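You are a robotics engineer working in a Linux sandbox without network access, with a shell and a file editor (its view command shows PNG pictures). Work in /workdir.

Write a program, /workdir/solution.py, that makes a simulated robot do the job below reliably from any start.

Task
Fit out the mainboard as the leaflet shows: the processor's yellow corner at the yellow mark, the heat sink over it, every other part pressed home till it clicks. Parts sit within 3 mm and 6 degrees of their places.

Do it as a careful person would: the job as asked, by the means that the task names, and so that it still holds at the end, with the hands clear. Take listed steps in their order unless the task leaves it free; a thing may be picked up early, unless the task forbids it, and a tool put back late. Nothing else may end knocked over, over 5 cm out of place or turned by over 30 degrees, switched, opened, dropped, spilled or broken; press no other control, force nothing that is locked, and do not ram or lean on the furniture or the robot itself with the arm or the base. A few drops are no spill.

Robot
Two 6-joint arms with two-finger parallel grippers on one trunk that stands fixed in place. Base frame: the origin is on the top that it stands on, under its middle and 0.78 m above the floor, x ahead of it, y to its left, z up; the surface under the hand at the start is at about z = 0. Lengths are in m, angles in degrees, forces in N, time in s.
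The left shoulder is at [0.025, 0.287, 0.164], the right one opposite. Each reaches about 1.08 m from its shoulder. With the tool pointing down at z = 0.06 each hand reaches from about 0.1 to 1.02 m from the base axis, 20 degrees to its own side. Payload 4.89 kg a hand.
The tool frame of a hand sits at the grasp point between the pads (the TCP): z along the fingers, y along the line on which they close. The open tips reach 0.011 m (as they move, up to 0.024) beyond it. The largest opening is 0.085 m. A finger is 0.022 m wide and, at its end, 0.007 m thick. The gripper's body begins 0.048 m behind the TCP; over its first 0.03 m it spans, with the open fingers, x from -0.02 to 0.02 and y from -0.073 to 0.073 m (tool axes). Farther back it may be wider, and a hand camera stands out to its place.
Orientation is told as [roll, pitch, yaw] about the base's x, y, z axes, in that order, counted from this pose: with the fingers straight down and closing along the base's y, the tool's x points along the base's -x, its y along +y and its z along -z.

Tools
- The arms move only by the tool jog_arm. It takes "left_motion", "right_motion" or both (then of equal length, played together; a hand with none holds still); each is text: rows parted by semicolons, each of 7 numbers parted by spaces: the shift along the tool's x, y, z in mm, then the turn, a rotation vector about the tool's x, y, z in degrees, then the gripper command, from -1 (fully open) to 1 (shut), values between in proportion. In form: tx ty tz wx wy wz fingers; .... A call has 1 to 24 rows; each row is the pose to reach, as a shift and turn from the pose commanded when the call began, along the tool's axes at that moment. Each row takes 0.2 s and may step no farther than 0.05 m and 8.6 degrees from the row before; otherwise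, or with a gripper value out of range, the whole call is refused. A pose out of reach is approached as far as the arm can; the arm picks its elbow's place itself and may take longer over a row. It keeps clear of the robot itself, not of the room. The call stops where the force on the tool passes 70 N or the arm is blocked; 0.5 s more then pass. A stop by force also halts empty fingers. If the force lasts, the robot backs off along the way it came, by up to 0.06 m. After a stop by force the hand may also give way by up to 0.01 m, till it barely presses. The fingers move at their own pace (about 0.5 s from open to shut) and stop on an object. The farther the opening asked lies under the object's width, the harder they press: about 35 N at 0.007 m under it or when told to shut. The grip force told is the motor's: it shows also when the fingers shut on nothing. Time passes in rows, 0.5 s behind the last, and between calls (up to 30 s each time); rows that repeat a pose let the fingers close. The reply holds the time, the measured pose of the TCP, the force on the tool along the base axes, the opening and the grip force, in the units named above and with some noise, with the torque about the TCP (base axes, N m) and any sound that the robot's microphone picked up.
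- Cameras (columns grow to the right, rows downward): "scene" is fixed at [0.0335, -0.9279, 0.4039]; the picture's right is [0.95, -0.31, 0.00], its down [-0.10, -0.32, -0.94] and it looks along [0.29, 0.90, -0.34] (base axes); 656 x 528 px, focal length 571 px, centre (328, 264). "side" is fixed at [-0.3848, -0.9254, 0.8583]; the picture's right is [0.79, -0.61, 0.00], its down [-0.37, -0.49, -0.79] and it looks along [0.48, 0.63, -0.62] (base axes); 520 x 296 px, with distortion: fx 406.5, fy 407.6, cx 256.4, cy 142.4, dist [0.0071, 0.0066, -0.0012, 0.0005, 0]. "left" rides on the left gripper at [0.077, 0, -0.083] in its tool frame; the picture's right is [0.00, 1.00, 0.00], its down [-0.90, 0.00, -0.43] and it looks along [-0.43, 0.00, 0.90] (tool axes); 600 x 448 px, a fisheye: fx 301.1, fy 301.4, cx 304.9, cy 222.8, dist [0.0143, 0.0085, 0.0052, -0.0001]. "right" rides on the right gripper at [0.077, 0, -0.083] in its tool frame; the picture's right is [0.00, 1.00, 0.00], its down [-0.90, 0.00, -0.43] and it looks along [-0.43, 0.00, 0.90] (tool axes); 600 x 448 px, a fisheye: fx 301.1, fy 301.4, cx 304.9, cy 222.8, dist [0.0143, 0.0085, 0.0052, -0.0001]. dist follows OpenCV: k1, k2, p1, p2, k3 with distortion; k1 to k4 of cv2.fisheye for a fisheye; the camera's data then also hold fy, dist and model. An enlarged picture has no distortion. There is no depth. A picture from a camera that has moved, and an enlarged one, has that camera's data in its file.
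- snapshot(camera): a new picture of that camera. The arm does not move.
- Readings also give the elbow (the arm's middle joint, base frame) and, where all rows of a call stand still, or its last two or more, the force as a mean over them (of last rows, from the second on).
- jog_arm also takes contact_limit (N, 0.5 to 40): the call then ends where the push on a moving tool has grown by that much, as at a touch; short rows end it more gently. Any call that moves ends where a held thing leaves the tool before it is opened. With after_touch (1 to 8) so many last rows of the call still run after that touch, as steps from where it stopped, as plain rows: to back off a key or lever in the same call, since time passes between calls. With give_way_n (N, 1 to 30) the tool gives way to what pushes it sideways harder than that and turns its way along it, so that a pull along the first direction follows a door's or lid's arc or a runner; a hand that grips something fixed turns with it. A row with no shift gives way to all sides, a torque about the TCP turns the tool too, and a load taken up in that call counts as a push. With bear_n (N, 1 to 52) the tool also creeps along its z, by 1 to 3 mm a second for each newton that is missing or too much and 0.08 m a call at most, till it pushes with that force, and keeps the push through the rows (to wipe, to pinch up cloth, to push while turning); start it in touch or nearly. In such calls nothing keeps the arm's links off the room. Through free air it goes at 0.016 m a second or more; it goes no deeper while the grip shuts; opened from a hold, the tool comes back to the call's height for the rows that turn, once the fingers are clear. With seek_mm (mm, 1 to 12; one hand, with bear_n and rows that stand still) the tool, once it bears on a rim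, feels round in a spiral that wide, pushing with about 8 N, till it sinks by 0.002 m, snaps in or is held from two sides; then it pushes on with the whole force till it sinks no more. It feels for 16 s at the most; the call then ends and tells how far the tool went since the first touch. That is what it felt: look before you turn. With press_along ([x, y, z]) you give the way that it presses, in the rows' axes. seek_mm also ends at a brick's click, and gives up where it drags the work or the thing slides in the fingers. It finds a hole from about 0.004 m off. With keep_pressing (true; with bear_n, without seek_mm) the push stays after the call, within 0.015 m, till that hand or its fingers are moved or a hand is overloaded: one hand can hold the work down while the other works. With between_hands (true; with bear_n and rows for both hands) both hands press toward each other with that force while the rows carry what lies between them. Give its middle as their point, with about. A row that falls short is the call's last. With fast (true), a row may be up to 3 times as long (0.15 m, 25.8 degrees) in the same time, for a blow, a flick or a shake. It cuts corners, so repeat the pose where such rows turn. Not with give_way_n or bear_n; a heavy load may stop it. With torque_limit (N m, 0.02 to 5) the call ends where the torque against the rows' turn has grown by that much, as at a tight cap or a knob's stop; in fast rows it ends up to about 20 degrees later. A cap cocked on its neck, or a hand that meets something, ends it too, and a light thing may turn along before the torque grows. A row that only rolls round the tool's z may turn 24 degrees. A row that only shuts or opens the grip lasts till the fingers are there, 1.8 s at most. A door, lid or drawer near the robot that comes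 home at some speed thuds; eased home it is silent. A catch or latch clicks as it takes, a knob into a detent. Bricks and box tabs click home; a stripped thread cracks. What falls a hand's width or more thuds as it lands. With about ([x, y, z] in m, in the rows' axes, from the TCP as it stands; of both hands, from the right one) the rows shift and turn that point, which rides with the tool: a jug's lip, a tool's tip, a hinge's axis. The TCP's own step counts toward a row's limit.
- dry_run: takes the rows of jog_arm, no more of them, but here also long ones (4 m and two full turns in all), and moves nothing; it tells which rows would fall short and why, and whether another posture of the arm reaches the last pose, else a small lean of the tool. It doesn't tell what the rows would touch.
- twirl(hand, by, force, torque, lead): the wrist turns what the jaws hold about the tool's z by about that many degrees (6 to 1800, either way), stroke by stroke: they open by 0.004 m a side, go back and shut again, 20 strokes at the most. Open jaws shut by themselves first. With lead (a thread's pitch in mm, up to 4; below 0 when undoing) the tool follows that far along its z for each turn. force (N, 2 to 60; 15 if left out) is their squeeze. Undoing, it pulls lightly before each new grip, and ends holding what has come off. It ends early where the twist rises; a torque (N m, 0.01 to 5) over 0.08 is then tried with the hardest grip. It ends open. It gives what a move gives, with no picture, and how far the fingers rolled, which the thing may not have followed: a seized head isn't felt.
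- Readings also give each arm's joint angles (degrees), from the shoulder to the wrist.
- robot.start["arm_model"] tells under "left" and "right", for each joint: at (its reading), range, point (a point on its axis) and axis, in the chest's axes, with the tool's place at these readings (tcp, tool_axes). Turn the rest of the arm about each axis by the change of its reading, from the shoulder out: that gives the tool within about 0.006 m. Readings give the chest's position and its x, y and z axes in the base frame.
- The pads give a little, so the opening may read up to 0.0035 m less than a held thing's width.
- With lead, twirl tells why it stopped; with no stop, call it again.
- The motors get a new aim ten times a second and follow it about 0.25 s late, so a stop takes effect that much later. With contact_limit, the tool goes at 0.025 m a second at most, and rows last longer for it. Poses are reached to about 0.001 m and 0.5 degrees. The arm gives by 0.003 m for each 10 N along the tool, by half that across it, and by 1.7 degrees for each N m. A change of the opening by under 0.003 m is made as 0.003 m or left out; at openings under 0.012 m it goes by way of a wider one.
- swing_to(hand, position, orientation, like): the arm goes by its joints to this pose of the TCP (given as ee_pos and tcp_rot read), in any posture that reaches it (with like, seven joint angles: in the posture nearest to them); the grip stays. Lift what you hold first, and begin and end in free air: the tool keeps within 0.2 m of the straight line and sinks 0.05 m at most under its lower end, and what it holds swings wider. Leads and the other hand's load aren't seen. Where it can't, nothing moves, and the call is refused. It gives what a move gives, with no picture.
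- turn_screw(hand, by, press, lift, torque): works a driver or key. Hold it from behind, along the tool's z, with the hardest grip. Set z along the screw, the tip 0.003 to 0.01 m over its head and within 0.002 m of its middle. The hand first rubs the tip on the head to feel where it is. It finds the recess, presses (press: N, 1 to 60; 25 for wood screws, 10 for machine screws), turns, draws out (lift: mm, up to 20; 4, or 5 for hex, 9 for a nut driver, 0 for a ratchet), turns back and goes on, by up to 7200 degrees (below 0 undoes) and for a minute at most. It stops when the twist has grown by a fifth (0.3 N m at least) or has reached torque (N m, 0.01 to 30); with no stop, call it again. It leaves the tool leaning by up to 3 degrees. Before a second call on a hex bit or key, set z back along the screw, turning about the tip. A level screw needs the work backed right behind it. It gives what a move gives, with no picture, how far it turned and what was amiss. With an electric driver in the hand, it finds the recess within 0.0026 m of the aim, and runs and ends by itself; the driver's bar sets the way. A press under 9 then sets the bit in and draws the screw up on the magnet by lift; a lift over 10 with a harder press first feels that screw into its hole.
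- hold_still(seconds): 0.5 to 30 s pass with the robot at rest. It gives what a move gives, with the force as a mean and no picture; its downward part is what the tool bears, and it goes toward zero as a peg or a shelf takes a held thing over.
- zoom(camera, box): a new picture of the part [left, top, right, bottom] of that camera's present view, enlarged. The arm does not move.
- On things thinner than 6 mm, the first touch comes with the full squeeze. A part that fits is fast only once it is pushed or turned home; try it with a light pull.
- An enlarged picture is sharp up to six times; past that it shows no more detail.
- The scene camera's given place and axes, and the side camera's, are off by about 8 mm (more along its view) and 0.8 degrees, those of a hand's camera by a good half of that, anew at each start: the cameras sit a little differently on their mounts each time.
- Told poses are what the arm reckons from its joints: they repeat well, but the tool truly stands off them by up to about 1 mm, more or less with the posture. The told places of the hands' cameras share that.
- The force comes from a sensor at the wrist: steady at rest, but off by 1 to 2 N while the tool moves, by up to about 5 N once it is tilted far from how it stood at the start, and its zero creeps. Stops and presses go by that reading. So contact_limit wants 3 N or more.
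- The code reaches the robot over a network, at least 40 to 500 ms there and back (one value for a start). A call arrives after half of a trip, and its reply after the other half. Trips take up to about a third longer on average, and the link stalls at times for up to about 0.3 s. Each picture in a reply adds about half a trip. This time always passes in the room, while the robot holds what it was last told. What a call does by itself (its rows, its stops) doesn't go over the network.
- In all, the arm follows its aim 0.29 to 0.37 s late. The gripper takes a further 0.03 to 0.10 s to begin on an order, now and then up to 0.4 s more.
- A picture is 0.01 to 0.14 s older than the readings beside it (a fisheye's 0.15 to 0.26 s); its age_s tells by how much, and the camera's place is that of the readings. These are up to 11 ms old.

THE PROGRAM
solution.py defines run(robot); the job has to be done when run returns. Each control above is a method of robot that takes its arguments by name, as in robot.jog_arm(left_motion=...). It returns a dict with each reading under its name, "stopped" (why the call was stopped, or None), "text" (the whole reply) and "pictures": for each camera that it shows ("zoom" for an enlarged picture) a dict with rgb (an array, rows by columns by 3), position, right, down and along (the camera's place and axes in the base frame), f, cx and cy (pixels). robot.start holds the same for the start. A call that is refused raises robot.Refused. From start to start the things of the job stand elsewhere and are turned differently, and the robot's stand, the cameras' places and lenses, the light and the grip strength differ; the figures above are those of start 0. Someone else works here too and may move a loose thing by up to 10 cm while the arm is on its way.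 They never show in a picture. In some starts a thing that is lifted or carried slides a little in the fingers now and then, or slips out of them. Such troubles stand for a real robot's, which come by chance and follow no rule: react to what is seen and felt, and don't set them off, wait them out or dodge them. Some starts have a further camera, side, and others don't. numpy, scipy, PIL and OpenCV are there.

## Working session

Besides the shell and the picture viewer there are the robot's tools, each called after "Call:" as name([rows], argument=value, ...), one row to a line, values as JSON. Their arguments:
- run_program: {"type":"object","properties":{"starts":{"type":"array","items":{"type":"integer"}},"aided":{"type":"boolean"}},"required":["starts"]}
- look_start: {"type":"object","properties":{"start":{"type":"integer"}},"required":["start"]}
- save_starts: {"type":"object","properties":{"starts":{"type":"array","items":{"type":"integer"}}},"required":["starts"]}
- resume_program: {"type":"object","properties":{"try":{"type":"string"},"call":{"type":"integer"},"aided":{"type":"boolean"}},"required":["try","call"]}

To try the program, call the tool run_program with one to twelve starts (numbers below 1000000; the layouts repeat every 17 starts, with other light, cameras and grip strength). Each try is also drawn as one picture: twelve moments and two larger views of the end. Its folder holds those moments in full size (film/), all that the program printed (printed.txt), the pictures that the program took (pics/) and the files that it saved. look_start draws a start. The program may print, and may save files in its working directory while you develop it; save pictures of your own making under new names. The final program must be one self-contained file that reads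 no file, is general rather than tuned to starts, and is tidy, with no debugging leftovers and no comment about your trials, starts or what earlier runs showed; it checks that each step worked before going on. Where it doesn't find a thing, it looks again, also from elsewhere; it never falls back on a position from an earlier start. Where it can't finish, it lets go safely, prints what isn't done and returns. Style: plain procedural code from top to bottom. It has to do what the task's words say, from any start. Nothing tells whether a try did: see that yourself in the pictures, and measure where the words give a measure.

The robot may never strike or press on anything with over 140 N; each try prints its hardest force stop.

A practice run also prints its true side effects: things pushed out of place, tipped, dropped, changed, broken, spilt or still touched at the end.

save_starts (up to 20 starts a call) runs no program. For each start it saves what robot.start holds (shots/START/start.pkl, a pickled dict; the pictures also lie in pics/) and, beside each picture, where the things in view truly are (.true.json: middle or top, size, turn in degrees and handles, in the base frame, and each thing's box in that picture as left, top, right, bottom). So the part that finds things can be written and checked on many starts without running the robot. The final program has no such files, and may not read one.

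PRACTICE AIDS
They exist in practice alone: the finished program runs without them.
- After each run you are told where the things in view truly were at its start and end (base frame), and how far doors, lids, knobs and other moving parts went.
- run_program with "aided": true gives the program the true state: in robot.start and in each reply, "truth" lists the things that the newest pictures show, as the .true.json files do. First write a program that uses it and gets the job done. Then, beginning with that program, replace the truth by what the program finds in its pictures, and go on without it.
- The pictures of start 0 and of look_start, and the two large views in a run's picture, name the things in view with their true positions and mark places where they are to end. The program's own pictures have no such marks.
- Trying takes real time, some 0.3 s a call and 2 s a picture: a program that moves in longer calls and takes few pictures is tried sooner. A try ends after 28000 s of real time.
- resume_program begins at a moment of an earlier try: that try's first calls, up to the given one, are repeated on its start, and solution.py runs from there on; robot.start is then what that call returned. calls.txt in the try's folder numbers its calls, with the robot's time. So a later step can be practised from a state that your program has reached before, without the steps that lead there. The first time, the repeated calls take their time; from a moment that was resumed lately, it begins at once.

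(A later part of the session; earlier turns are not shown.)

```bash
cd /workdir; cat src/e_move.py src/f_look.py src/g_plan.py
```

```text
# ---------------------------------------------------------------- getting about

LOW_THINGS = np.array([solid(-150, 1200, -1500, 1200, -50, 30)])  # where things may lie that haven't been seen
ASIDE, BEHIND = np.array([-60, -18, 95, 77, 90]), np.array([-162, 5, 65, 70, 90])  # postures of a waiting arm


def arm_room(hand, tool, around):
    """By how much the arm keeps clear of these solids, of itself and of its joints' ends; below 0 where it doesn't."""
    q = joints_for(hand, tool)
    if q is None:
        return -99.0
    links, body = arm_at(hand, q)[1], carried(tool, HAND_BODY)
    outer = np.vstack([body, carried(tool, finger_solids(WIDEST, WIDEST)), links[4:]])
    return min(gap(body, around) - 5, gap(links[2:], around) - 12, gap(body, links[3:5]) - 5,
               gap(outer, np.vstack([links[:2], FOOT])) - OWN_ROOM, 2 * np.abs(q[:, None] - JOINT_RANGE).min() - 8)


def working_end(hand):
    """The fingers and what they hold, as solids in the tool's frame."""
    fingers = finger_solids(*sorted((opening_of(hand), max(opening_of(hand), opening_asked[hand]))))
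    if held[hand]:
        return np.vstack([fingers, carried(held[hand][1], KINDS[things[held[hand][0]]["kind"]]["solids"])])
    return fingers


def sweep(hand, start, goal, straight):
    """Poses from start to goal along which the joints turn evenly: on a straight line, or round the arm's base."""
    first, last = joints_for(hand, start), joints_for(hand, goal)
    if first is None or last is None:
        return None
    base = apply(MIRROR[hand], SHOULDER)
    a, b = start[:3, 3] - base, goal[:3, 3] - base
    poses = []
    for share in np.linspace(0, 1, 61):
        pose = arm_at(hand, first + share * (last - first))[0]
        way = a + share * (b - a)
        if not straight:
            way[:2] = (pose[:3, 3] - base)[:2]
        pose[:3, 3] = base + way
        poses.append(pose)
    return poses


def paced(poses, stride):
    """Rows along this path that start and end gently."""
    steps = [to_step(inverse(a) @ b) for a, b in zip(poses, poses[1:])]
    run = np.cumsum([0] + [max(np.linalg.norm(s[:3]) / stride, np.linalg.norm(s[3:]) / 7.5) + 1e-9 for s in steps])
    marks = np.linspace(0, run[-1], int(run[-1]) + 2)[1:-1] if run[-1] < 2 else np.linspace(0.5, run[-1] - 0.5, int(run[-1]) + 1)
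    places = np.interp(marks, run, np.arange(len(poses)))
    return [between(poses[int(n)], poses[int(n) + 1], n % 1) for n in places] + [poses[-1]]


def path_is_clear(hand, poses, around):
    """The working end may begin and end close to things, but has to keep well clear of them on the way."""
    end = working_end(hand)
    own = np.vstack([around, LOW_THINGS])
    at_ends = [gap(carried(pose, end), own) for pose in (poses[0], poses[-1])]
    least = min(0.0, *(arm_room(hand, pose, around) - 0.5 for pose in (poses[0], poses[-1])))
    joints = [joints_for(hand, pose) for pose in poses]
    if any(q is None for q in joints) or np.abs(np.diff(joints, axis=0)).max() > 25:
        return False
    for pose, q in zip(poses, joints):
        if arm_room(hand, pose, around) < least:
            return False
        need = min(12, *(room - 0.5 + 0.3 * np.linalg.norm((pose - at)[:2, 3])
                         for room, at in zip(at_ends, (poses[0], poses[-1]))))
        if gap(carried(pose, end), np.vstack([own, arm_at(hand, q)[1][:2]])) < need:
            return False
    return True


def leg(hand, start, goal, around, before=()):
    """Rows that follow those before from one pose up, across and down to another, as low as is safe; else None."""
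    for height in (0, 70, 100, 140, 190, 260, 340, 420):
        if height == 0 or height > min(start[2, 3], goal[2, 3]):
            up, over = (shift(z=max(0, height - pose[2, 3])) @ pose for pose in (start, goal))
            for straight in (True, False):
                across = sweep(hand, up, over, straight)
                poses = [start, *line(start, up), *across[1:-1], over, *line(over, goal)] if across else None
                if poses and path_is_clear(hand, [start] + paced(poses, 15), around):
                    rows = [*before, *paced(poses, 30 if held[hand] else 45)]
                    if robot_agrees(hand, rows):
                        return rows
    return None


def route(hand, goal):
    """Rows that lead the tool to the goal, if need be by way of a posture with the arm drawn in."""
    start, around = aim_of(hand), np.vstack([standing_about(), grown(arm_solids(OTHER[hand]), OWN_ROOM)])
    if arm_room(hand, goal, around) < -3:
        return None
    rows, last = leg(hand, start, goal, around), joints_for(hand, goal)
    for swing, wrist in ((10, last[5]), (last[0], last[5]), (-30, joints_of(hand)[5]), (35, 0)):
        if rows is None:
            via = arm_at(hand, [swing, -18, 103, 85, 90, wrist])[0]
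            first = leg(hand, start, via, around)
            rows = first and leg(hand, via, goal, around, first)
    return rows


def is_parked(hand, posture):
    return np.abs(joints_of(hand)[:5] - posture).max() < 6


def park(hand, posture):
    """Swings an arm out of the other one's way."""
    if not is_parked(hand, BEHIND) and not is_parked(hand, posture):
        jog(hand, route(hand, arm_at(hand, [*posture, np.clip(joints_of(hand)[5], -90, 90)])[0]) or [])


def travel(hand, goal):
    """Takes the tool to the goal through free air. Gives why it didn't get there, or None."""
    if now.get("hand") != hand:
        park(OTHER[hand], ASIDE)
        now["hand"] = hand
    rows = route(hand, goal)
    if rows is None:
        park(OTHER[hand], BEHIND)
        rows = route(hand, goal)
    return jog(hand, rows) if rows else "no way there"


def all_round(hand, but=()):
    """All that this hand has to keep clear of, when the other arm is as far out of its way as it gets."""
    return np.vstack([standing_about(but), grown(arm_at(OTHER[hand], [*BEHIND, 0])[1], OWN_ROOM)])


# ---------------------------------------------------------------- looking with a hand's camera

CAMERA = frame([77, 0, -83], EY, np.array([-0.4292, 0, 0.9033]))  # in the tool's frame, as drawn
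mount = dict(left=CAMERA, right=CAMERA)  # how each camera truly sits


def zoom(hand, points):
    """An enlarged picture that takes in these points."""
    lens, tool = now["robot"].start["pictures"][hand], tool_of(hand)
    wide = dict(pose=tool @ mount[hand], f=np.array([lens["f"], lens["fy"]]),
                centre=np.array([lens["cx"], lens["cy"]]), dist=list(lens["dist"]))
    pixels, size = project(wide, points), np.array(lens["rgb"].shape[1::-1])
    half = np.clip(np.ptp(pixels, axis=0).max() / 2, 30, size.min() / 2)
    middle = np.clip((pixels.min(axis=0) + pixels.max(axis=0)) / 2, half, size - half)
    picture = now["robot"].zoom(camera=hand, box=[float(n) for n in (*(middle - half), *(middle + half))])["pictures"]["zoom"]
    return dict(rgb=picture["rgb"], pose=wide["pose"], f=picture["f"], centre=np.array([picture["cx"], picture["cy"]]) - 0.5,
                hand=hand, tool=tool, opening=opening_of(hand), covers=[],
                arms=np.vstack([arm_at(side, joints_of(side))[1] for side in HANDS]))


def ball(centre, radius):
    return centre + radius * np.vstack([np.eye(3), -np.eye(3)])


def with_covers(view, name):
    """Notes in the view what may stand in front of this thing."""
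    load = held[view["hand"]]
    own = finger_solids(view["opening"], view["opening"])
    if load and load[0] != name:
        own = np.vstack([own, carried(load[1], KINDS[things[load[0]]["kind"]]["solids"])])
    view["covers"] = np.vstack([on_bench([name]), carried(view["tool"], own)])
    return view


def fit_thing(name, views, slack, axes, starts=(), reaches=(2.0, 1.2, 0.7, 0.5)):
    """Fits a thing to these views, from its known pose on and from these others. Gives the best pose and its score."""
    shape, views = KINDS[things[name]["kind"]]["shape"], [with_covers(view, name) for view in views]
    fits = [fit_edges(shape, start, views, slack, reaches, axes) for start in (things[name]["pose"], *starts)]
    return fits[np.argmax([score * (0.88 if number else 1) for number, (_, score) in enumerate(fits)])]


def round_about(pose, by=2.5):
    return [shift(*apply(quarter, by * EX)) @ pose for quarter in QUARTERS]


def aimed_at(centre, distance, slant, azimuth):
    """The tool's pose when its camera looks at this point from there."""
    side = turn(EZ, azimuth)
    toward = (side @ turn(EY, slant))[:3, 2]
    return frame(centre + distance * toward, -side[:3, 1], -toward) @ inverse(CAMERA)


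def viewpoint(hand, points, distance, name=None, unlike=(), slants=(25, 5, 45)):
    """The nearest pose of the tool from which the camera sees these points, from another side than those given."""
    centre, start = points.mean(axis=0), joints_of(hand)
    around, options = all_round(hand), []
    covers = on_bench([name])
    for slant in slants:
        for azimuth in range(0, 360, 20):
            tool = aimed_at(centre, distance, slant, azimuth)
            q, toward = joints_for(hand, tool), apply(tool, CAMERA[:3, 3]) - centre
            if q is not None and all(angle_between(toward, other) > 28 for other in unlike):
                options.append((np.abs(q - start).max() + 3 * abs(slant - slants[0]), tool))
    best = (np.inf, None)
    for effort, tool in sorted(options, key=lambda option: option[0]):
        if effort < best[0] and gap(carried(tool, working_end(hand)), around) > 12 and arm_room(hand, tool, around) > 14:
            eye, own = apply(tool, CAMERA[:3, 3]), arm_at(hand, joints_for(hand, tool))[1][:2]
            effort += 300 * behind(np.vstack([covers, own]), points, eye).mean()
            best = min(best, (effort, tool), key=lambda option: option[0])
    return best[1]


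def look_round(hand, points, name=None, count=2, nearest=155):
    """Enlarged pictures of these points from several sides."""
    centre = points.mean(axis=0)
    radius = np.linalg.norm(points - centre, axis=1).max()
    views, sides = [], []
    for _ in range(count + 2):
        tools = (viewpoint(hand, points, distance + radius, name, sides) for distance in nearest + np.array([0, 65, 165]))
        tool = next((tool for tool in tools if tool is not None), None)
        if tool is None or len(views) == count:
            break
        sides.append(apply(tool, CAMERA[:3, 3]) - centre)
        opening_asked[hand] = WIDEST
        if travel(hand, tool) is None:
            views.append(zoom(hand, ball(centre, 1.15 * radius + 10)))
    return views


def outline_of(name):
    """The corners of the box round a thing, drawn in a little."""
    form = KINDS[things[name]["kind"]]
    return apply(things[name]["pose"], form["middle"] + 0.45 * form["size"] * box(-1, 1, -1, 1, -1, 1))


# ---------------------------------------------------------------- how each part is taken and where it goes

SPINS = [turn(EZ, degrees) for degrees in range(0, 360, 15)]
ALL_ROUND = range(-180, 180, 15)


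def pinches(centre, closing, width, face, tilts, depths, offsets=(0,), up=EZ, drawback=0.0):
    """Ways to take a part by two opposite faces, each with a cost that falls as more of the face is under the pads.

    face gives their half sizes, across and up. The tool is tilted about the line on which it closes;
    its tips go past the centre by a depth, and it stands beside it by an offset.
    """
    axes = frame(np.array(centre, float), np.cross(closing, up), up)
    grid = np.linspace(-0.95, 0.95, 20)
    points = np.array([[u * face[0], 0, v * face[1]] for u in grid for v in grid])
    found = []
    for tilt in tilts:
        way = turn(EY, tilt) @ DOWN
        across, ahead = points @ way[:3, 0], points @ way[:3, 2]
        for depth in depths:
            for offset in offsets:
                inset = np.minimum(11 - np.abs(across - offset), depth - ahead)
                area = 4 * face[0] * face[1] * np.clip(inset / 1.5, 0, 1).mean()
                cost = drawback + 15 / np.sqrt(area + 1e-3) + 0.04 * abs(offset)
                found += [dict(pose=axes @ way @ shift(offset, 0, depth - tip_ahead(width)) @ side, width=width, cost=cost,
                               way=(int(np.argmax(closing)), tilt, n)) for n, side in enumerate(HALVES)
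                          if area > min(14, 2 * face[0] * face[1])]
    return found


def card_pinches(name):
    front, top = KINDS[name]["front"], KINDS[name]["top"]
    return (pinches((0, 0, top - 6), EX, 1.6, (30, 6), (0,), (0, 2), (0,))
            + pinches((-6.2, front + 1, top + 6), EY, 2, (8.8, 6), range(-180, 180, 10), range(0, 8), range(-9, 10), drawback=3)
            + pinches((0, 0, top / 2), EZ, top, (10, 0.8), (0, 180), (1.5, 2.5, 5, 8), up=EX, drawback=3))


STEPS = (0, -3, 3, -5, 5, -7, 7, -9, 9)
# turns: how the part may be turned and still be the same. entry: how far over its seat it begins to meet it.
# clicks: whether it has to be pressed home. stands: where it can be stood up, if not on the bench.
HANDLING = {
    "processor": dict(turns=[np.eye(4)], entry=3, clicks=False,
                      stands=("tray", [shift(z=14.8) @ quarter for quarter in QUARTERS]),
                      grasps=pinches((0, 0, 2.2), EX, 37.5, (15, 2.2), (0,), (1.9, 1.2))
                      + pinches((0, 0, 2.2), EX, 37.5, (15, 2.2), ALL_ROUND, (-4, -2, 0, 1.2, 3), STEPS, drawback=1)),
    "regulator heat sink": dict(turns=HALVES, entry=4, clicks=True,
                                grasps=pinches((0, 0, 13), EX, 14, (20, 11), (0, -15, 15), (3, 0, -3))
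                                + pinches((0, 0, 12), EX, 14, (20, 11), range(30, 331, 15), (-10, -5, 0), drawback=0.5)
                                + pinches((0, 0, 12), EY, 42, (7, 12), ALL_ROUND, (-3, 0, 3, 5), STEPS, drawback=0.3)),
    "chipset heat sink": dict(turns=HALVES, entry=4, clicks=True,
                              grasps=[grasp for closing in (EY, EX) for grasp in
                                      pinches((0, 0, 9), closing, 34, (17, 9), ALL_ROUND, (-2, 1, 4), (0, -5, 5))]),
    "beeper": dict(turns=SPINS, entry=5.5, clicks=True,
                   stands=("tray", [shift(*TRAY_WELLS[4][:2], 14.6)]),
                   grasps=pinches((0, 0, 6), EY, 14, (2.5, 6), ALL_ROUND, (2, 3, 4, 5), STEPS)
                   + pinches((0, 0, 3.25), EZ, 17.5, (4, 4), (0, -15, 15), (4,), up=EX, drawback=2)),
    "coin cell": dict(turns=SPINS, entry=3.5, clicks=True, short=4.5, stands=("tray", [shift(0, -58, 14.8)]),
                      grasps=pinches((0, 0, 1.6), EY, 20, (8, 1.6), (0,), (1.0, 0.6))
                      + pinches((0, 0, 1.6), EY, 20, (3, 1.6), ALL_ROUND, (1, 2, 3, 4), STEPS, drawback=1)),
    "memory stick": dict(turns=[np.eye(4)], entry=7, clicks=True,
                         stands=("rack", [shift(*row[:2], 8.2) @ half for row in RACK_WELLS for half in HALVES]),
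                         grasps=pinches((0, 0, 24), EY, 5.2, (30, 11.6), (0, -15, 15), (2, -2))),
    "round heat sink": dict(turns=HALVES, entry=12.5, clicks=False,
                            grasps=[grasp for closing in (EX, EY) for grasp in
                                    pinches((0, 0, 28.5), closing, 55.8, (14, 1.5), (0,), (6,))]),
    "push pin": dict(turns=SPINS, entry=8.5, clicks=True,
                     stands=("tray", [shift(*row[:2], 17.2) for row in TRAY_WELLS[:4]]),
                     grasps=pinches((0, 0, 17), EY, 14, (2.5, 7), ALL_ROUND, (2, 3, 4, 5, 6.5), STEPS)
                     + pinches((0, 0, 7.75), EZ, 32.5, (4, 4), (0, -15, 15), (4,), up=EX, drawback=2)),
    "fan": dict(turns=QUARTERS, entry=5, clicks=True,
                grasps=pinches((0, 0, 7.5), EY, 50, (20, 7.5), ALL_ROUND, (-1, 2, 4), (0, -5, 5))),
    "blue card": dict(turns=[np.eye(4)], entry=9, clicks=True, grasps=card_pinches("blue card"),
                      stands=("holder", [shift(*HOLDER_WELLS[0][:2], 8.2) @ half for half in HALVES])),
    "yellow card": dict(turns=[np.eye(4)], entry=9, clicks=True, grasps=card_pinches("yellow card"),
                        stands=("holder", [shift(*HOLDER_WELLS[1][:2], 8.2) @ half for half in HALVES])),
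}

# The leaflet's steps in their order: the part, what it goes on, and its place there.
JOB = ([("processor", "board", shift(0, 0, 17))]
       + [("regulator heat sink", "board", shift(65, y, 14)) for y in (26, -26)]
       + [("chipset heat sink", "board", shift(-115, -80, 14)), ("beeper", "board", shift(-91, -46, 19)),
          ("coin cell", "board", shift(-129, -26, 17))]
       + [("memory stick", "board", shift(-5, y, 14.3)) for y in MEMORY_ROWS]
       + [("round heat sink", "board", shift(0, 0, 21.4))]
       + [("push pin", "round heat sink", shift(x, y, 3)) for x, y in ((40, 40), (-40, -40), (40, -40), (-40, 40))]
       + [("fan", "round heat sink", shift(0, 0, 30)),
          ("blue card", "board", shift(-95, 47, 13)), ("yellow card", "board", shift(-135, 72, 13))])


# ---------------------------------------------------------------- planning a move


def lean_costs(poses, grasp, limit, low_camera):
    """For each pose of a part, what it costs that the tool leans, and that its camera is on the low side."""
    lean = np.degrees(np.arccos(np.clip(-poses[:, 2, :3] @ grasp["pose"][:3, 2], -1, 1)))
    dip = np.maximum(0, -poses[:, 2, :3] @ grasp["pose"][:3, 0])
    return np.where(lean <= limit, 1.5 * (lean / limit) ** 2 + low_camera * dip, np.inf)


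def cheapest_reach(hand, grasp, poses, costs, around, wrist, known):
    """Of these poses of a part, the one at which the hand holds it with most ease: its cost, number and wrist angle."""
    best = (np.inf, None, None)
    fingers = finger_solids(grasp["width"], grasp["width"] + 4)
    for n in np.argsort(costs):
        if costs[n] >= best[0]:
            break
        tool, key = poses[n] @ grasp["pose"], (hand, n, grasp["way"])
        if key not in known:
            passed = (tool, tool @ shift(z=-45), shift(z=25) @ tool)
            known[key] = min(arm_room(hand, pose, around) for pose in passed), joints_for(hand, tool)
        room, q = known[key]
        if room >= 0:
            cost = costs[n] + 0.05 * max(0, 15 - room) + abs(q[5] - wrist) / 500
            room = gap(carried(tool, fingers), around, 4) if cost < best[0] else 0
            if room > 0.5 and cost + 0.12 * (4 - room) ** 2 < best[0]:
                best = cost + 0.12 * (4 - room) ** 2, n, q[5]
    return best


def plan_move(name, targets, lean_limit, shunned=(), drawbacks=0.0):
    """The best hand and grasp to bring a part to one of these poses, or None.

    Gives the hand, the grasp, how the part's frame is turned for it, and the target's number.
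    """
    if len(targets) == 0:
        return None
    handling, own = HANDLING[things[name]["kind"]], KINDS[things[name]["kind"]]["solids"]
    starts = things[name]["pose"] @ np.array(handling["turns"])
    targets = shift(z=handling.get("short", 0.7)) @ np.array(targets)
    around = {hand: all_round(hand, [name]) for hand in HANDS}
    ways, leans = {grasp["way"]: grasp for grasp in handling["grasps"]}, {}
    for way, grasp in ways.items():
        at_start, at_end = lean_costs(starts, grasp, 62, 0.2), lean_costs(targets, grasp, lean_limit, 1.5) + drawbacks
        leans[way] = at_start.min() + at_end.min(), at_start, at_end
    options = [(grasp["cost"] + 0.8 * (hand != now["hand"]) + 2.0 * failures, hand, grasp)
               for grasp in handling["grasps"] for hand in HANDS
               if (failures := shunned.count((hand, grasp["way"])) + shunned.count((hand, None))) < 2]
    best, known_starts, known_ends = (np.inf, None), {}, {}
    for cost, hand, grasp in sorted(options, key=lambda option: option[0] + leans[option[2]["way"]][0]):
        least, at_start, at_end = leans[grasp["way"]]
        if cost + least >= best[0]:
            break
        if "fits" not in grasp:
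            grasp["fits"] = gap(carried(grasp["pose"], finger_solids(grasp["width"] + 2, grasp["width"] + 6)), own, 1) > 0.9
        if not grasp["fits"]:
            continue
        first, start, wrist = cheapest_reach(hand, grasp, starts, at_start, around[hand], joints_of(hand)[5], known_starts)
        if cost + first + at_end.min() < best[0]:
            second, end, _ = cheapest_reach(hand, grasp, targets, at_end, around[hand], wrist, known_ends)
            if cost + first + second < best[0]:
                best = cost + first + second, (hand, grasp, handling["turns"][start], end)
    return best[1]


def free_spots(name, count=5):
    """Places on the bench with room round them, near the part and the board."""
    radius = KINDS[things[name]["kind"]]["radius"]
    around = standing_about([name])[1:]
    spots = [np.array([x, y, 0.0]) for x in range(160, 661, 25) for y in range(-480, 481, 25)]
    spots.sort(key=lambda spot: np.linalg.norm(spot - middle_of(name)) + 1.2 * np.linalg.norm(spot - middle_of("board")))
    chosen = []
    for spot in spots:
        if len(chosen) < count and all(np.linalg.norm(spot - other) > 70 for other in chosen):
            if gap(rod(spot, spot + 60 * EZ, radius)[None], around) > 24:
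                chosen.append(spot)
    return chosen


def resting_poses(name, attitudes):
    """The part's poses when it is laid on the bench at a free spot, turned in one of these ways."""
    form = KINDS[things[name]["kind"]]
    poses = []
    for spot in free_spots(name):
        for attitude in attitudes:
            centred = attitude @ shift(*-form["middle"])
            lowest = apply(centred, form["shape"]["corners"])[:, 2].min()
            poses += [shift(*spot[:2], -lowest) @ turn(EZ, yaw) @ centred for yaw in range(0, 360, 45)]
    return poses


def placed_on(fixture, places):
    """The poses of these places on a fixture, or on the bench."""
    return (things[fixture]["pose"] if fixture else np.eye(4)) @ np.array(places).reshape(-1, 4, 4)


def free_stands(name):
    """Where the part can be stood upright: on what, and its poses there."""
    handling, own = HANDLING[things[name]["kind"]], KINDS[things[name]["kind"]]["solids"]
    if "stands" not in handling:
        return None, resting_poses(name, [np.eye(4)])
    fixture, places = handling["stands"]
    around = standing_about([name, fixture])
    return fixture, [place @ spin for place in places for spin in handling["turns"]
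                     if gap(carried(things[fixture]["pose"] @ place, own), around) > 2]
```

```bash
cd /workdir; cat src/h_calib.py src/h_find.py
```

```text
# ---------------------------------------------------------------- finding out how the hands' cameras sit


def level_grid(low, high, z, pitch):
    """Points on a level, in rows by y and columns by x."""
    x, y = np.meshgrid(np.arange(low[0], high[0], pitch), np.arange(low[1], high[1], pitch))
    return np.dstack([x, y, np.full(x.shape, float(z))])


def features(view, grid):
    """Marked spots in the picture as it would be from straight above: places on the grid, descriptions, pixels."""
    pixels = project(view, grid).astype(np.float32)
    grey = cv2.cvtColor(sample(view["rgb"], pixels), cv2.COLOR_RGB2GRAY)
    sift = cv2.SIFT_create(3000, contrastThreshold=0.02)
    spots = {spot.pt: cv2.KeyPoint(*spot.pt, spot.size, 0, spot.response, spot.octave)
             for spot in sift.detect(grey, in_picture(view, pixels, 8).astype(np.uint8))}
    spots, descriptions = sift.compute(grey, list(spots.values()))
    places = np.array([spot.pt for spot in spots]).reshape(-1, 2) - 0.25
    return places, descriptions, sample(pixels, places)


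def feature_tracks(views, centre):
    """Rows of a spot's number, a view's number and the pixel, for spots of the first view that others show too."""
    grid = level_grid(centre - 100, centre + 100, centre[2], 0.22)
    (places, descriptions, pixels), *others = [features(view, grid) for view in views]
    rows = [[n, 0, *pixel] for n, pixel in enumerate(pixels)]
    for number, other in enumerate(others, 1):
        for best, second in cv2.BFMatcher().knnMatch(descriptions, other[1], k=2):
            if best.distance < 0.7 * second.distance and np.linalg.norm(places[best.queryIdx] - other[0][best.trainIdx]) < 120:
                rows.append([best.queryIdx, number, *other[2][best.trainIdx]])
    rows = np.array(rows)
    spot = rows[:, 0].astype(int)
    return rows[np.bincount(spot)[spot] >= 4]


def ray_misses(guess, tools, seen_in, ways, spot, weight):
    """By how much the rays to each spot miss their common point.

    The guess holds how the camera sits, and how far the tool stood off its reading at each view.
    """
    poses, offsets = tools @ CAMERA @ from_step(guess[:6]), guess[6:].reshape(-1, 3)
    eyes, ways = (poses[:, :3, 3] + offsets)[seen_in, :, None], poses[seen_in, :3, :3] @ ways[:, :, None]
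    across = (np.eye(3) - ways * ways.transpose(0, 2, 1)) * np.sqrt(weight)[:, None, None]
    normal, side = np.zeros((spot.max() + 1, 3, 3)), np.zeros((spot.max() + 1, 3, 1))
    np.add.at(normal, spot, across @ across)
    np.add.at(side, spot, across @ across @ eyes)
    points = np.linalg.solve(normal + 1e-12 * np.eye(3), side)
    return np.r_[(across @ (points[spot] - eyes)).ravel(), 0.3 * offsets.ravel()]


def fit_mount(views, centre):
    """How the camera sits, from views of the board; None where they don't agree."""
    rows = feature_tracks(views, centre)
    if len(rows) < 150:
        return None
    spot, seen_in = np.unique(rows[:, 0], return_inverse=True)[1], rows[:, 1].astype(int)
    ways = np.array([rays(dict(views[n], pose=np.eye(4)), pixel) for n, pixel in zip(seen_in, rows[:, 2:])])
    tools, guess, weight = np.array([view["tool"] for view in views]), np.zeros(6 + 3 * len(views)), np.ones(len(rows))
    for tolerance in (3, 1, 0.5, 0.3, 0.3):
        fit = least_squares(ray_misses, guess, args=(tools, seen_in, ways, spot, weight), max_nfev=6)
        guess, miss = fit.x, np.linalg.norm(fit.fun.reshape(-1, 3)[:len(rows)], axis=1) / np.sqrt(weight)
        weight = 1 / (1 + (miss / tolerance) ** 2) ** 2
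    DEBUG("mount", guess[:6], len(rows), np.median(miss), np.abs(guess[6:]).max())
    return CAMERA @ from_step(guess[:6]) if np.median(miss) < 0.25 else None


PAD_OUTLINE = [(side * x + 0.1, tip_ahead(WIDEST) + z) for side in (-1, 1)
               for x, z in ((11, -37), (11, -3.5), (9, -0.5), (7, 0.5))]
OPEN_PADS = make_shape([np.array([[x, side * y, z] for x, z in PAD_OUTLINE for y in (42.5, 49)]) for side in (-1, 1)], 0.7)


def tied_to_fingers(camera, views):
    """Shifts the camera so that the open fingers are where these pictures show them."""
    seen = [dict(view, pose=camera, covers=[]) for view in views]
    pose, score = fit_edges(OPEN_PADS, np.eye(4), seen, (2, 2, 2, 0, 0, 0), (3, 2, 1.2, 0.7, 0.5))
    DEBUG("fingers", pose[:3, 3], score)
    return inverse(pose) @ camera if score > 0.4 else camera


# From where the board is looked at: the point aimed at, counted from its middle, the distance, slant and azimuth.
BOARD_VIEWS = [(0, 0, 290, 5, 180), (-70, 60, 220, 25, 140), (50, 70, 185, 25, 100), (0, 0, 210, 35, 70),
               (40, -40, 280, 5, 40), (-20, 0, 180, 10, 110), (0, 0, 180, 25, 180), (-50, -50, 300, 30, 160),
               (-60, -70, 200, 40, 220), (60, -60, 240, 20, 260), (-30, 40, 180, 10, 300), (0, 0, 260, 25, 325)]


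def calibrate(hand, centre, wide_views):
    """Finds out how this hand's camera sits. Tells whether that worked."""
    side, views = 1 if hand == "right" else -1, []
    for x, y, distance, slant, azimuth in BOARD_VIEWS:
        if travel(hand, aimed_at(centre + [x, side * y, 0], distance, slant, side * azimuth)) is None:
            views.append(zoom(hand, ball(centre, 90 if views else 105)))
            DEBUG("save", f"cal_{hand}{len(views):02d}", views[-1])
    camera = fit_mount(views, centre) if len(views) > 4 else None
    if camera is not None:
        mount[hand] = tied_to_fingers(camera, wide_views)
    return camera is not None


# Over which points the right hand looks at the bench; the left one looks at their mirror images.
STATIONS = [(640, -480), (640, -310), (490, -100), (490, -290), (490, -480), (340, -480), (340, -290), (340, -100),
            (170, -100), (180, -280), (200, -480)]


def survey(hand, aside=0):
    """Pictures of this hand's half of the bench, from above; from points that lie so much aside of the usual ones."""
    views, opening_asked[hand] = [], WIDEST
    for x, y in STATIONS:
        centre = apply(MIRROR[hand], [x - aside / 2, y + aside, 0])
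        patch = level_grid(centre - 130, centre + 131, 10, 65).reshape(-1, 3)
        tool = viewpoint(hand, patch, 390, slants=(0, 15, 30))
        if tool is not None and travel(hand, tool) is None:
            views.append(zoom(hand, ball(centre, 200)))
    return views


# ---------------------------------------------------------------- finding things

MAT = np.array([92.0, 130, 166])
PALETTE = [("mat", MAT), ("mat", (45, 68, 92)), ("black", (35, 37, 41)), ("black", (55, 57, 60)), ("grey", (96, 101, 107)),
           ("pale", (145, 152, 156)), ("pale", (195, 212, 226)), ("cream", (180, 178, 158)), ("orange", (225, 118, 42)),
           ("orange", (130, 65, 22)), ("yellow", (200, 165, 60)), ("yellow", (70, 54, 16)), ("blue", (18, 42, 90)),
           ("blue", (55, 95, 165)), ("blue", (65, 82, 165)), ("blue", (50, 62, 101)), ("red", (150, 62, 58)), ("red", (66, 40, 42)),
           ("green", (40, 94, 64)), ("green", (88, 123, 99))]
TINTS = ["unseen", *dict(PALETTE)]
UPRIGHT, ON_SIDE, ON_END, UPSIDE_DOWN, LEANING = np.eye(4), turn(EY, 90), turn(EX, 90), turn(EY, 180), turn(EY, 25)


def look(tints, body, attitudes=(UPRIGHT,), more="", rim=False, swing=180):
    """How a thing stands out: the tints and the shape of its outline, how it may lie, and its other tints.

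    With rim, the first piece is a plain border on which other things may lie. swing is how far it may be turned.
    """
    shape = make_shape(body, max(1.2, np.ptp(np.vstack(body), axis=0).max() / 30))
    return dict(tints=[TINTS.index(tint) for tint in tints.split()], shape=shape, attitudes=attitudes, rim=rim, swing=swing,
                all_tints=[TINTS.index(tint) for tint in (tints + " " + more).split()])


def pieces_of(kind_name, count):
    return KINDS[kind_name]["shape"]["pieces"][:count]


ANY_FACE = (UPRIGHT, ON_SIDE, ON_END, UPSIDE_DOWN)
# In the order in which they are looked for: what has been found no longer misleads the search for the rest.
LOOKS = {
    "board": look("cream green blue black pale grey", [box(-162, 92, -138, 154, 0, 8), box(-150, 80, -114, 130, 8, 12)],
                  more="yellow", rim=True),
    "leaflet": look("cream pale grey green", pieces_of("leaflet", 2), more="black blue red orange yellow",
                    rim=True, swing=60),
    "round heat sink": look("pale black orange grey cream", [block(0, 0, 96, 96, 0, 3), block(0, 0, 56, 56, 27, 32)],
                            more="yellow", rim=True),
    "blue card": look("blue", pieces_of("blue card", 2)[1:], (ON_SIDE, inverse(ON_SIDE)), "pale"),
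    "yellow card": look("yellow", pieces_of("yellow card", 2), (ON_SIDE, inverse(ON_SIDE)), "pale cream"),
    "tray": look("grey", pieces_of("tray", 1)),
    "rack": look("pale grey red black", pieces_of("rack", 1), rim=True),
    "holder": look("pale grey", pieces_of("holder", 1)),
    "memory stick": look("red", [block(10, 0, 113, 5.2, 9, 35.6)], (ON_END, inverse(ON_END)), "black green pale"),
    "fan": look("black grey blue pale", pieces_of("fan", 1)),
    "chipset heat sink": look("yellow", [block(0, 0, 34, 34, 0, 18)], ANY_FACE, "black"),
    "regulator heat sink": look("blue", [block(0, 0, 14, 42, 0, 24)], ANY_FACE, "black"),
    "processor": look("pale green yellow", pieces_of("processor", 2), (UPRIGHT, LEANING), "black"),
    "push pin": look("orange", [cone(7, 7, 10, 24, sides=12), cone(5.5, 5.5, 0, 10, sides=12)], (ON_SIDE, UPSIDE_DOWN), "pale"),
    "coin cell": look("pale", [cone(10, 10, 0, 3.2, sides=12)], (UPRIGHT, LEANING), "black"),
    "beeper": look("black", [cone(7, 7, 0, 12, sides=12), cone(2.4, 2.4, -5.5, 0, sides=8)], (ON_SIDE, UPSIDE_DOWN), "pale"),
}
FIXTURES = ("board", "tray", "rack", "holder")
gains = dict(left=np.ones(3), right=np.ones(3))  # by hand: what brings the mat to its usual colour
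handled = set()  # the names of the parts that have been in a hand
PITCH = 2.0


def steady_attitudes(name):
    """How a part can be laid on the bench."""
    return [attitude for attitude in LOOKS[things[name]["kind"]]["attitudes"] if attitude[2, 2] > -0.5 and attitude is not LEANING]


def set_gains(hand, views):
    colours = np.vstack([view["rgb"][::8, ::8].reshape(-1, 3) for view in views]).astype(float)
    red, green, blue = colours.T
    gains[hand] = MAT / np.median(colours[(blue > 1.4 * red) & (green > 1.2 * red) & (green > 50)], axis=0)


def hue_space(rgb):
    red, green, blue = np.moveaxis(np.log(np.asarray(rgb, np.float32) + 15), -1, 0)
    return np.stack([red - green, blue - green, 0.33 * green], axis=-1)


def tints_of(view):
    """The tint of each pixel; none where the robot hides the bench."""
    if "tints" not in view:
        hues = hue_space(cv2.GaussianBlur(view["rgb"], (0, 0), 0.8) * gains[view["hand"]])
        nearest = cKDTree(hue_space([rgb for _, rgb in PALETTE])).query(hues)[1]
        view["tints"] = np.array([TINTS.index(tint) for tint, _ in PALETTE], np.uint8)[nearest]
        size, eye = view["tints"].shape[::-1], view["pose"][:3, 3]
        ways = rays(view, level_grid((4, 4), size, 0, 8)[..., :2])
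        own = np.vstack([view["arms"], FOOT, carried(view["tool"], finger_solids(view["opening"], view["opening"]))])
        blocked = behind(own, eye + ways.reshape(-1, 3) * eye[2] / np.maximum(-ways.reshape(-1, 3)[:, 2:], 0.2), eye)
        view["tints"][cv2.resize(blocked.reshape(ways.shape[:2]).astype(np.float32), size) > 0.1] = 0
    return view["tints"]


def unexplained(view, name):
    """The view's tints without those of the other known things. A part that has been handled may lie on the board."""
    tints = tints_of(view).copy()
    for other, thing in things.items():
        seen = LOOKS[thing["kind"]]
        skipped = other == name or in_hand(other) or other == "board" and name in handled
        for number, piece in enumerate([] if skipped else seen["shape"]["pieces"]):
            area = silhouette(view, thing["pose"], piece)
            if area.any():
                area = cv2.dilate(area, np.ones((5, 5))) > 0
                own = [n for n in seen["all_tints"] if n < TINTS.index("orange") or number > 0 or not seen["rim"]]
                tints[area] = np.where(np.isin(tints[area], own), TINTS.index("mat") * (thing["kind"] in FIXTURES), tints[area])
    return tints


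def outline_view(view, name):
    """The view with only the outline of what has this thing's tints."""
    tints = unexplained(view, name)
    slit = 2 * int(1.6 * view["f"] / view["pose"][2, 3]) + 1
    marked = np.isin(tints, LOOKS[things[name]["kind"]]["tints"]).astype(np.float32)
    marked = cv2.morphologyEx(marked, cv2.MORPH_CLOSE, cv2.getStructuringElement(cv2.MORPH_ELLIPSE, (slit, slit)))
    marked[tints == 0] = np.nan
    return dict(view, outline=marked, edges=4 * cv2.GaussianBlur(marked, (7, 7), 1.5)[..., None])


def resting(form, attitude):
    """The pose in which a shape lies on the bench in this attitude, with its middle over the origin."""
    corners = apply(attitude, form["corners"])
    low, high = corners.min(axis=0), corners.max(axis=0)
    return shift(*-(low + high)[:2] / 2, -low[2]) @ attitude


def likely_poses(kind_name, outlines, low, high):
    """For the few places where the thing's outline best covers its tints, as seen from above: the poses to try there."""
    grid = level_grid(low, high, 10, PITCH)
    seen = []
    for view in outlines:
        pixels = project(view, grid)
        seen.append(np.where(in_picture(view, pixels), sample(view["outline"], pixels), np.nan))
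    plan = (np.nansum(2 * np.array(seen) - 1, axis=0) / (np.isfinite(seen).sum(axis=0) + 0.3)).astype(np.float32)
    form, radius = LOOKS[kind_name]["shape"], KINDS[kind_name]["radius"]
    half, rim = int(radius / PITCH) + 8, 2 * int(np.clip(radius / 10, 2, 6)) + 1
    poses, responses, turns = [], [], np.array(HANDLING.get(kind_name, {}).get("turns", [UPRIGHT]))
    for attitude in LOOKS[kind_name]["attitudes"]:
        for yaw in np.arange(-LOOKS[kind_name]["swing"], LOOKS[kind_name]["swing"], 30 if radius < 28 else 15 if radius < 60 else 7.5):
            pose = turn(EZ, yaw) @ resting(form, attitude)
            if all(np.abs(pose @ turns - other)[:, :3, :3].max(axis=(1, 2)).min() > 0.01 for other in poses):
                inside = np.zeros((2 * half + 1, 2 * half + 1), np.float32)
                corners = (apply(pose, form["corners"])[:, :2] / PITCH + half) * 16
                cv2.fillConvexPoly(inside, cv2.convexHull(corners.astype(np.int32)), 1, shift=4)
                around = cv2.dilate(inside, np.ones((rim, rim))) - inside
                poses.append(pose)
                responses.append(cv2.filter2D(plan, -1, inside / inside.sum() - around / around.sum(),
                                              borderType=cv2.BORDER_CONSTANT).ravel())
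    responses, spots, places = np.array(responses), grid.reshape(-1, 3)[:, :2], []
    while len(places) < 3 and responses.max() > 0.25:
        near = np.flatnonzero(np.linalg.norm(spots - spots[responses.max(axis=0).argmax()], axis=1) < 0.6 * radius + 5)
        values, best = responses[:, near].max(axis=1), near[responses[:, near].argmax(axis=1)]
        places.append([shift(*spots[best[n]]) @ poses[n] for n in np.argsort(-values)[:12] if values[n] > 0.75 * values.max()])
        responses[:, near] = 0
    return places


def sunk_in(kind_name, pose):
    """How deep a loose part would be inside the bench or a fixture's plate in this pose."""
    below = np.vstack([ROOM[:1]] + [solids_of(name)[:1] for name in FIXTURES if name in things])
    return -gap(carried(pose, KINDS[kind_name]["solids"]), below, 1)


def raised(kind_name, pose):
    """The pose lifted till the thing is no longer inside a fixture."""
    below = np.vstack([ROOM[:1]] + [solids_of(name) for name in FIXTURES if name in things])
    while kind_name in HANDLING and gap(carried(pose, KINDS[kind_name]["solids"]), below, 1) < -0.3:
        pose = shift(z=0.5) @ pose
    return pose


def best_views(views, points, count):
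    """The views that show a good part of these points from nearest by."""
    views = [view for view in views if in_picture(view, project(view, points), 10).mean() > 0.25]
    return sorted(views, key=lambda view: np.linalg.norm(view["pose"][:3, 3] - points.mean(axis=0)))[:count]


def silhouette(view, pose, piece):
    """The pixels that a convex piece covers."""
    area, corners = np.zeros(view["rgb"].shape[:2], np.uint8), apply(pose, piece)
    corners = corners[apply(inverse(view["pose"]), corners)[:, 2] > 20]
    if len(corners) > 2:
        cv2.fillConvexPoly(area, cv2.convexHull(project(view, corners).round().astype(np.int32)), 1)
    return area


def filled(kind_name, pose, outlines):
    """The share of a thing's silhouette that shows its tints."""
    inside = np.concatenate([view["outline"][silhouette(view, pose, piece) > 0]
                             for view in outlines for piece in LOOKS[kind_name]["shape"]["pieces"]])
    return np.nansum(inside) / (np.isfinite(inside).sum() + 1)


def try_pose(name, pose, views, outlines, level=True):
    """Fits the thing from this pose on, first by its outline, then by all its edges. Gives a score and the pose.

    With level, it keeps its height and doesn't tilt.
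    """
    kind_name = things[name]["kind"]
    form, size = LOOKS[kind_name]["shape"], max(1.0, KINDS[kind_name]["radius"] / 45)
    centre, count = apply(pose, KINDS[kind_name]["middle"]), 5 if size < 2 else 10
    views, outlines = (best_views(some, apply(pose, form["points"]), count) for some in (views, outlines))
    if not views:
        return 0.0, pose
    free = np.array([1, 1, not level, not level, not level, 1])
    pose, covered = fit_edges(form, pose, outlines, free * [4, 4, 2, 5, 5, 10],
                              (6 * size, 4 * size, 3 * size, 2 * size, 2), shift(*centre))
    grain = max(0.5, 1.2 * np.linalg.norm(views[-1]["pose"][:3, 3] - centre) / views[-1]["f"])
    pose, score = fit_edges(KINDS[kind_name]["shape"], pose, views, free * [1, 1, 1, 2, 2, 2], (1.5 * size, 1.2, grain), shift(*centre))
    likely = 1 if level else np.interp(sunk_in(kind_name, pose), (2, 10), (0.9, 0.6))
    return (score + 0.5 * covered) * min(1.0, filled(kind_name, pose, outlines) / 0.45) * likely, pose


def usual_poses(kind_name):
    """The poses of a part in those of its stands that no other part takes."""
    fixture, places = HANDLING.get(kind_name, {}).get("stands", (None, []))
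    taken = [middle_of(other) for other in things if things[other]["kind"] == kind_name]
    return [pose for pose in things[fixture]["pose"] @ np.array(places)
            if np.linalg.norm(apply(pose, KINDS[kind_name]["middle"]) - taken, axis=1).min() > 8] if fixture in things else []


def find(name, kind_name, views, low, high):
    """Looks for a thing in this part of the bench, and notes where it is. Tells whether it was found."""
    before = things.get(name)
    things[name] = dict(kind=kind_name, pose=shift(z=-1000))
    views = [with_covers(view, name) for view in views]
    outlines = [outline_view(view, name) for view in views]
    tried = [(1.3 * score, pose) for score, pose in (try_pose(name, start, views, outlines) for pose in usual_poses(kind_name)
                                                     for start in [pose] + round_about(pose) * bool(before))]
    sure = max([0.0] + [score for score, _ in tried]) > 0.9
    tried.append(try_pose(name, before["pose"], views, outlines, kind_name not in HANDLING) if before else (0.0, UPRIGHT))
    for number, poses in enumerate([] if sure else likely_poses(kind_name, outlines, low, high)):
        if number == 0 or max(score for score, _ in tried) < 0.7:
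            tried += [try_pose(name, raised(kind_name, pose), views, outlines, level)
                      for pose in poses for level in {True, kind_name not in HANDLING}]
    score, things[name]["pose"] = max(tried, key=lambda entry: entry[0])
    DEBUG("find", name, tried)
    if score < 0.45:
        del things[name]
        things.update({name: before} if before else {})
    return score >= 0.45


def bench_area():
    """The corners of the part of the bench that belongs to this job."""
    y = things["board"]["pose"][1, 3] if "board" in things else 0
    return np.array([-20, y - 560]), np.array([790, y + 590])


COUNTS = {kind_name: max(1, [step[0] for step in JOB].count(kind_name)) for kind_name in LOOKS}
NAMES = {kind_name + f" {n + 1}" * (count > 1): kind_name for kind_name, count in COUNTS.items() for n in range(count)}
```

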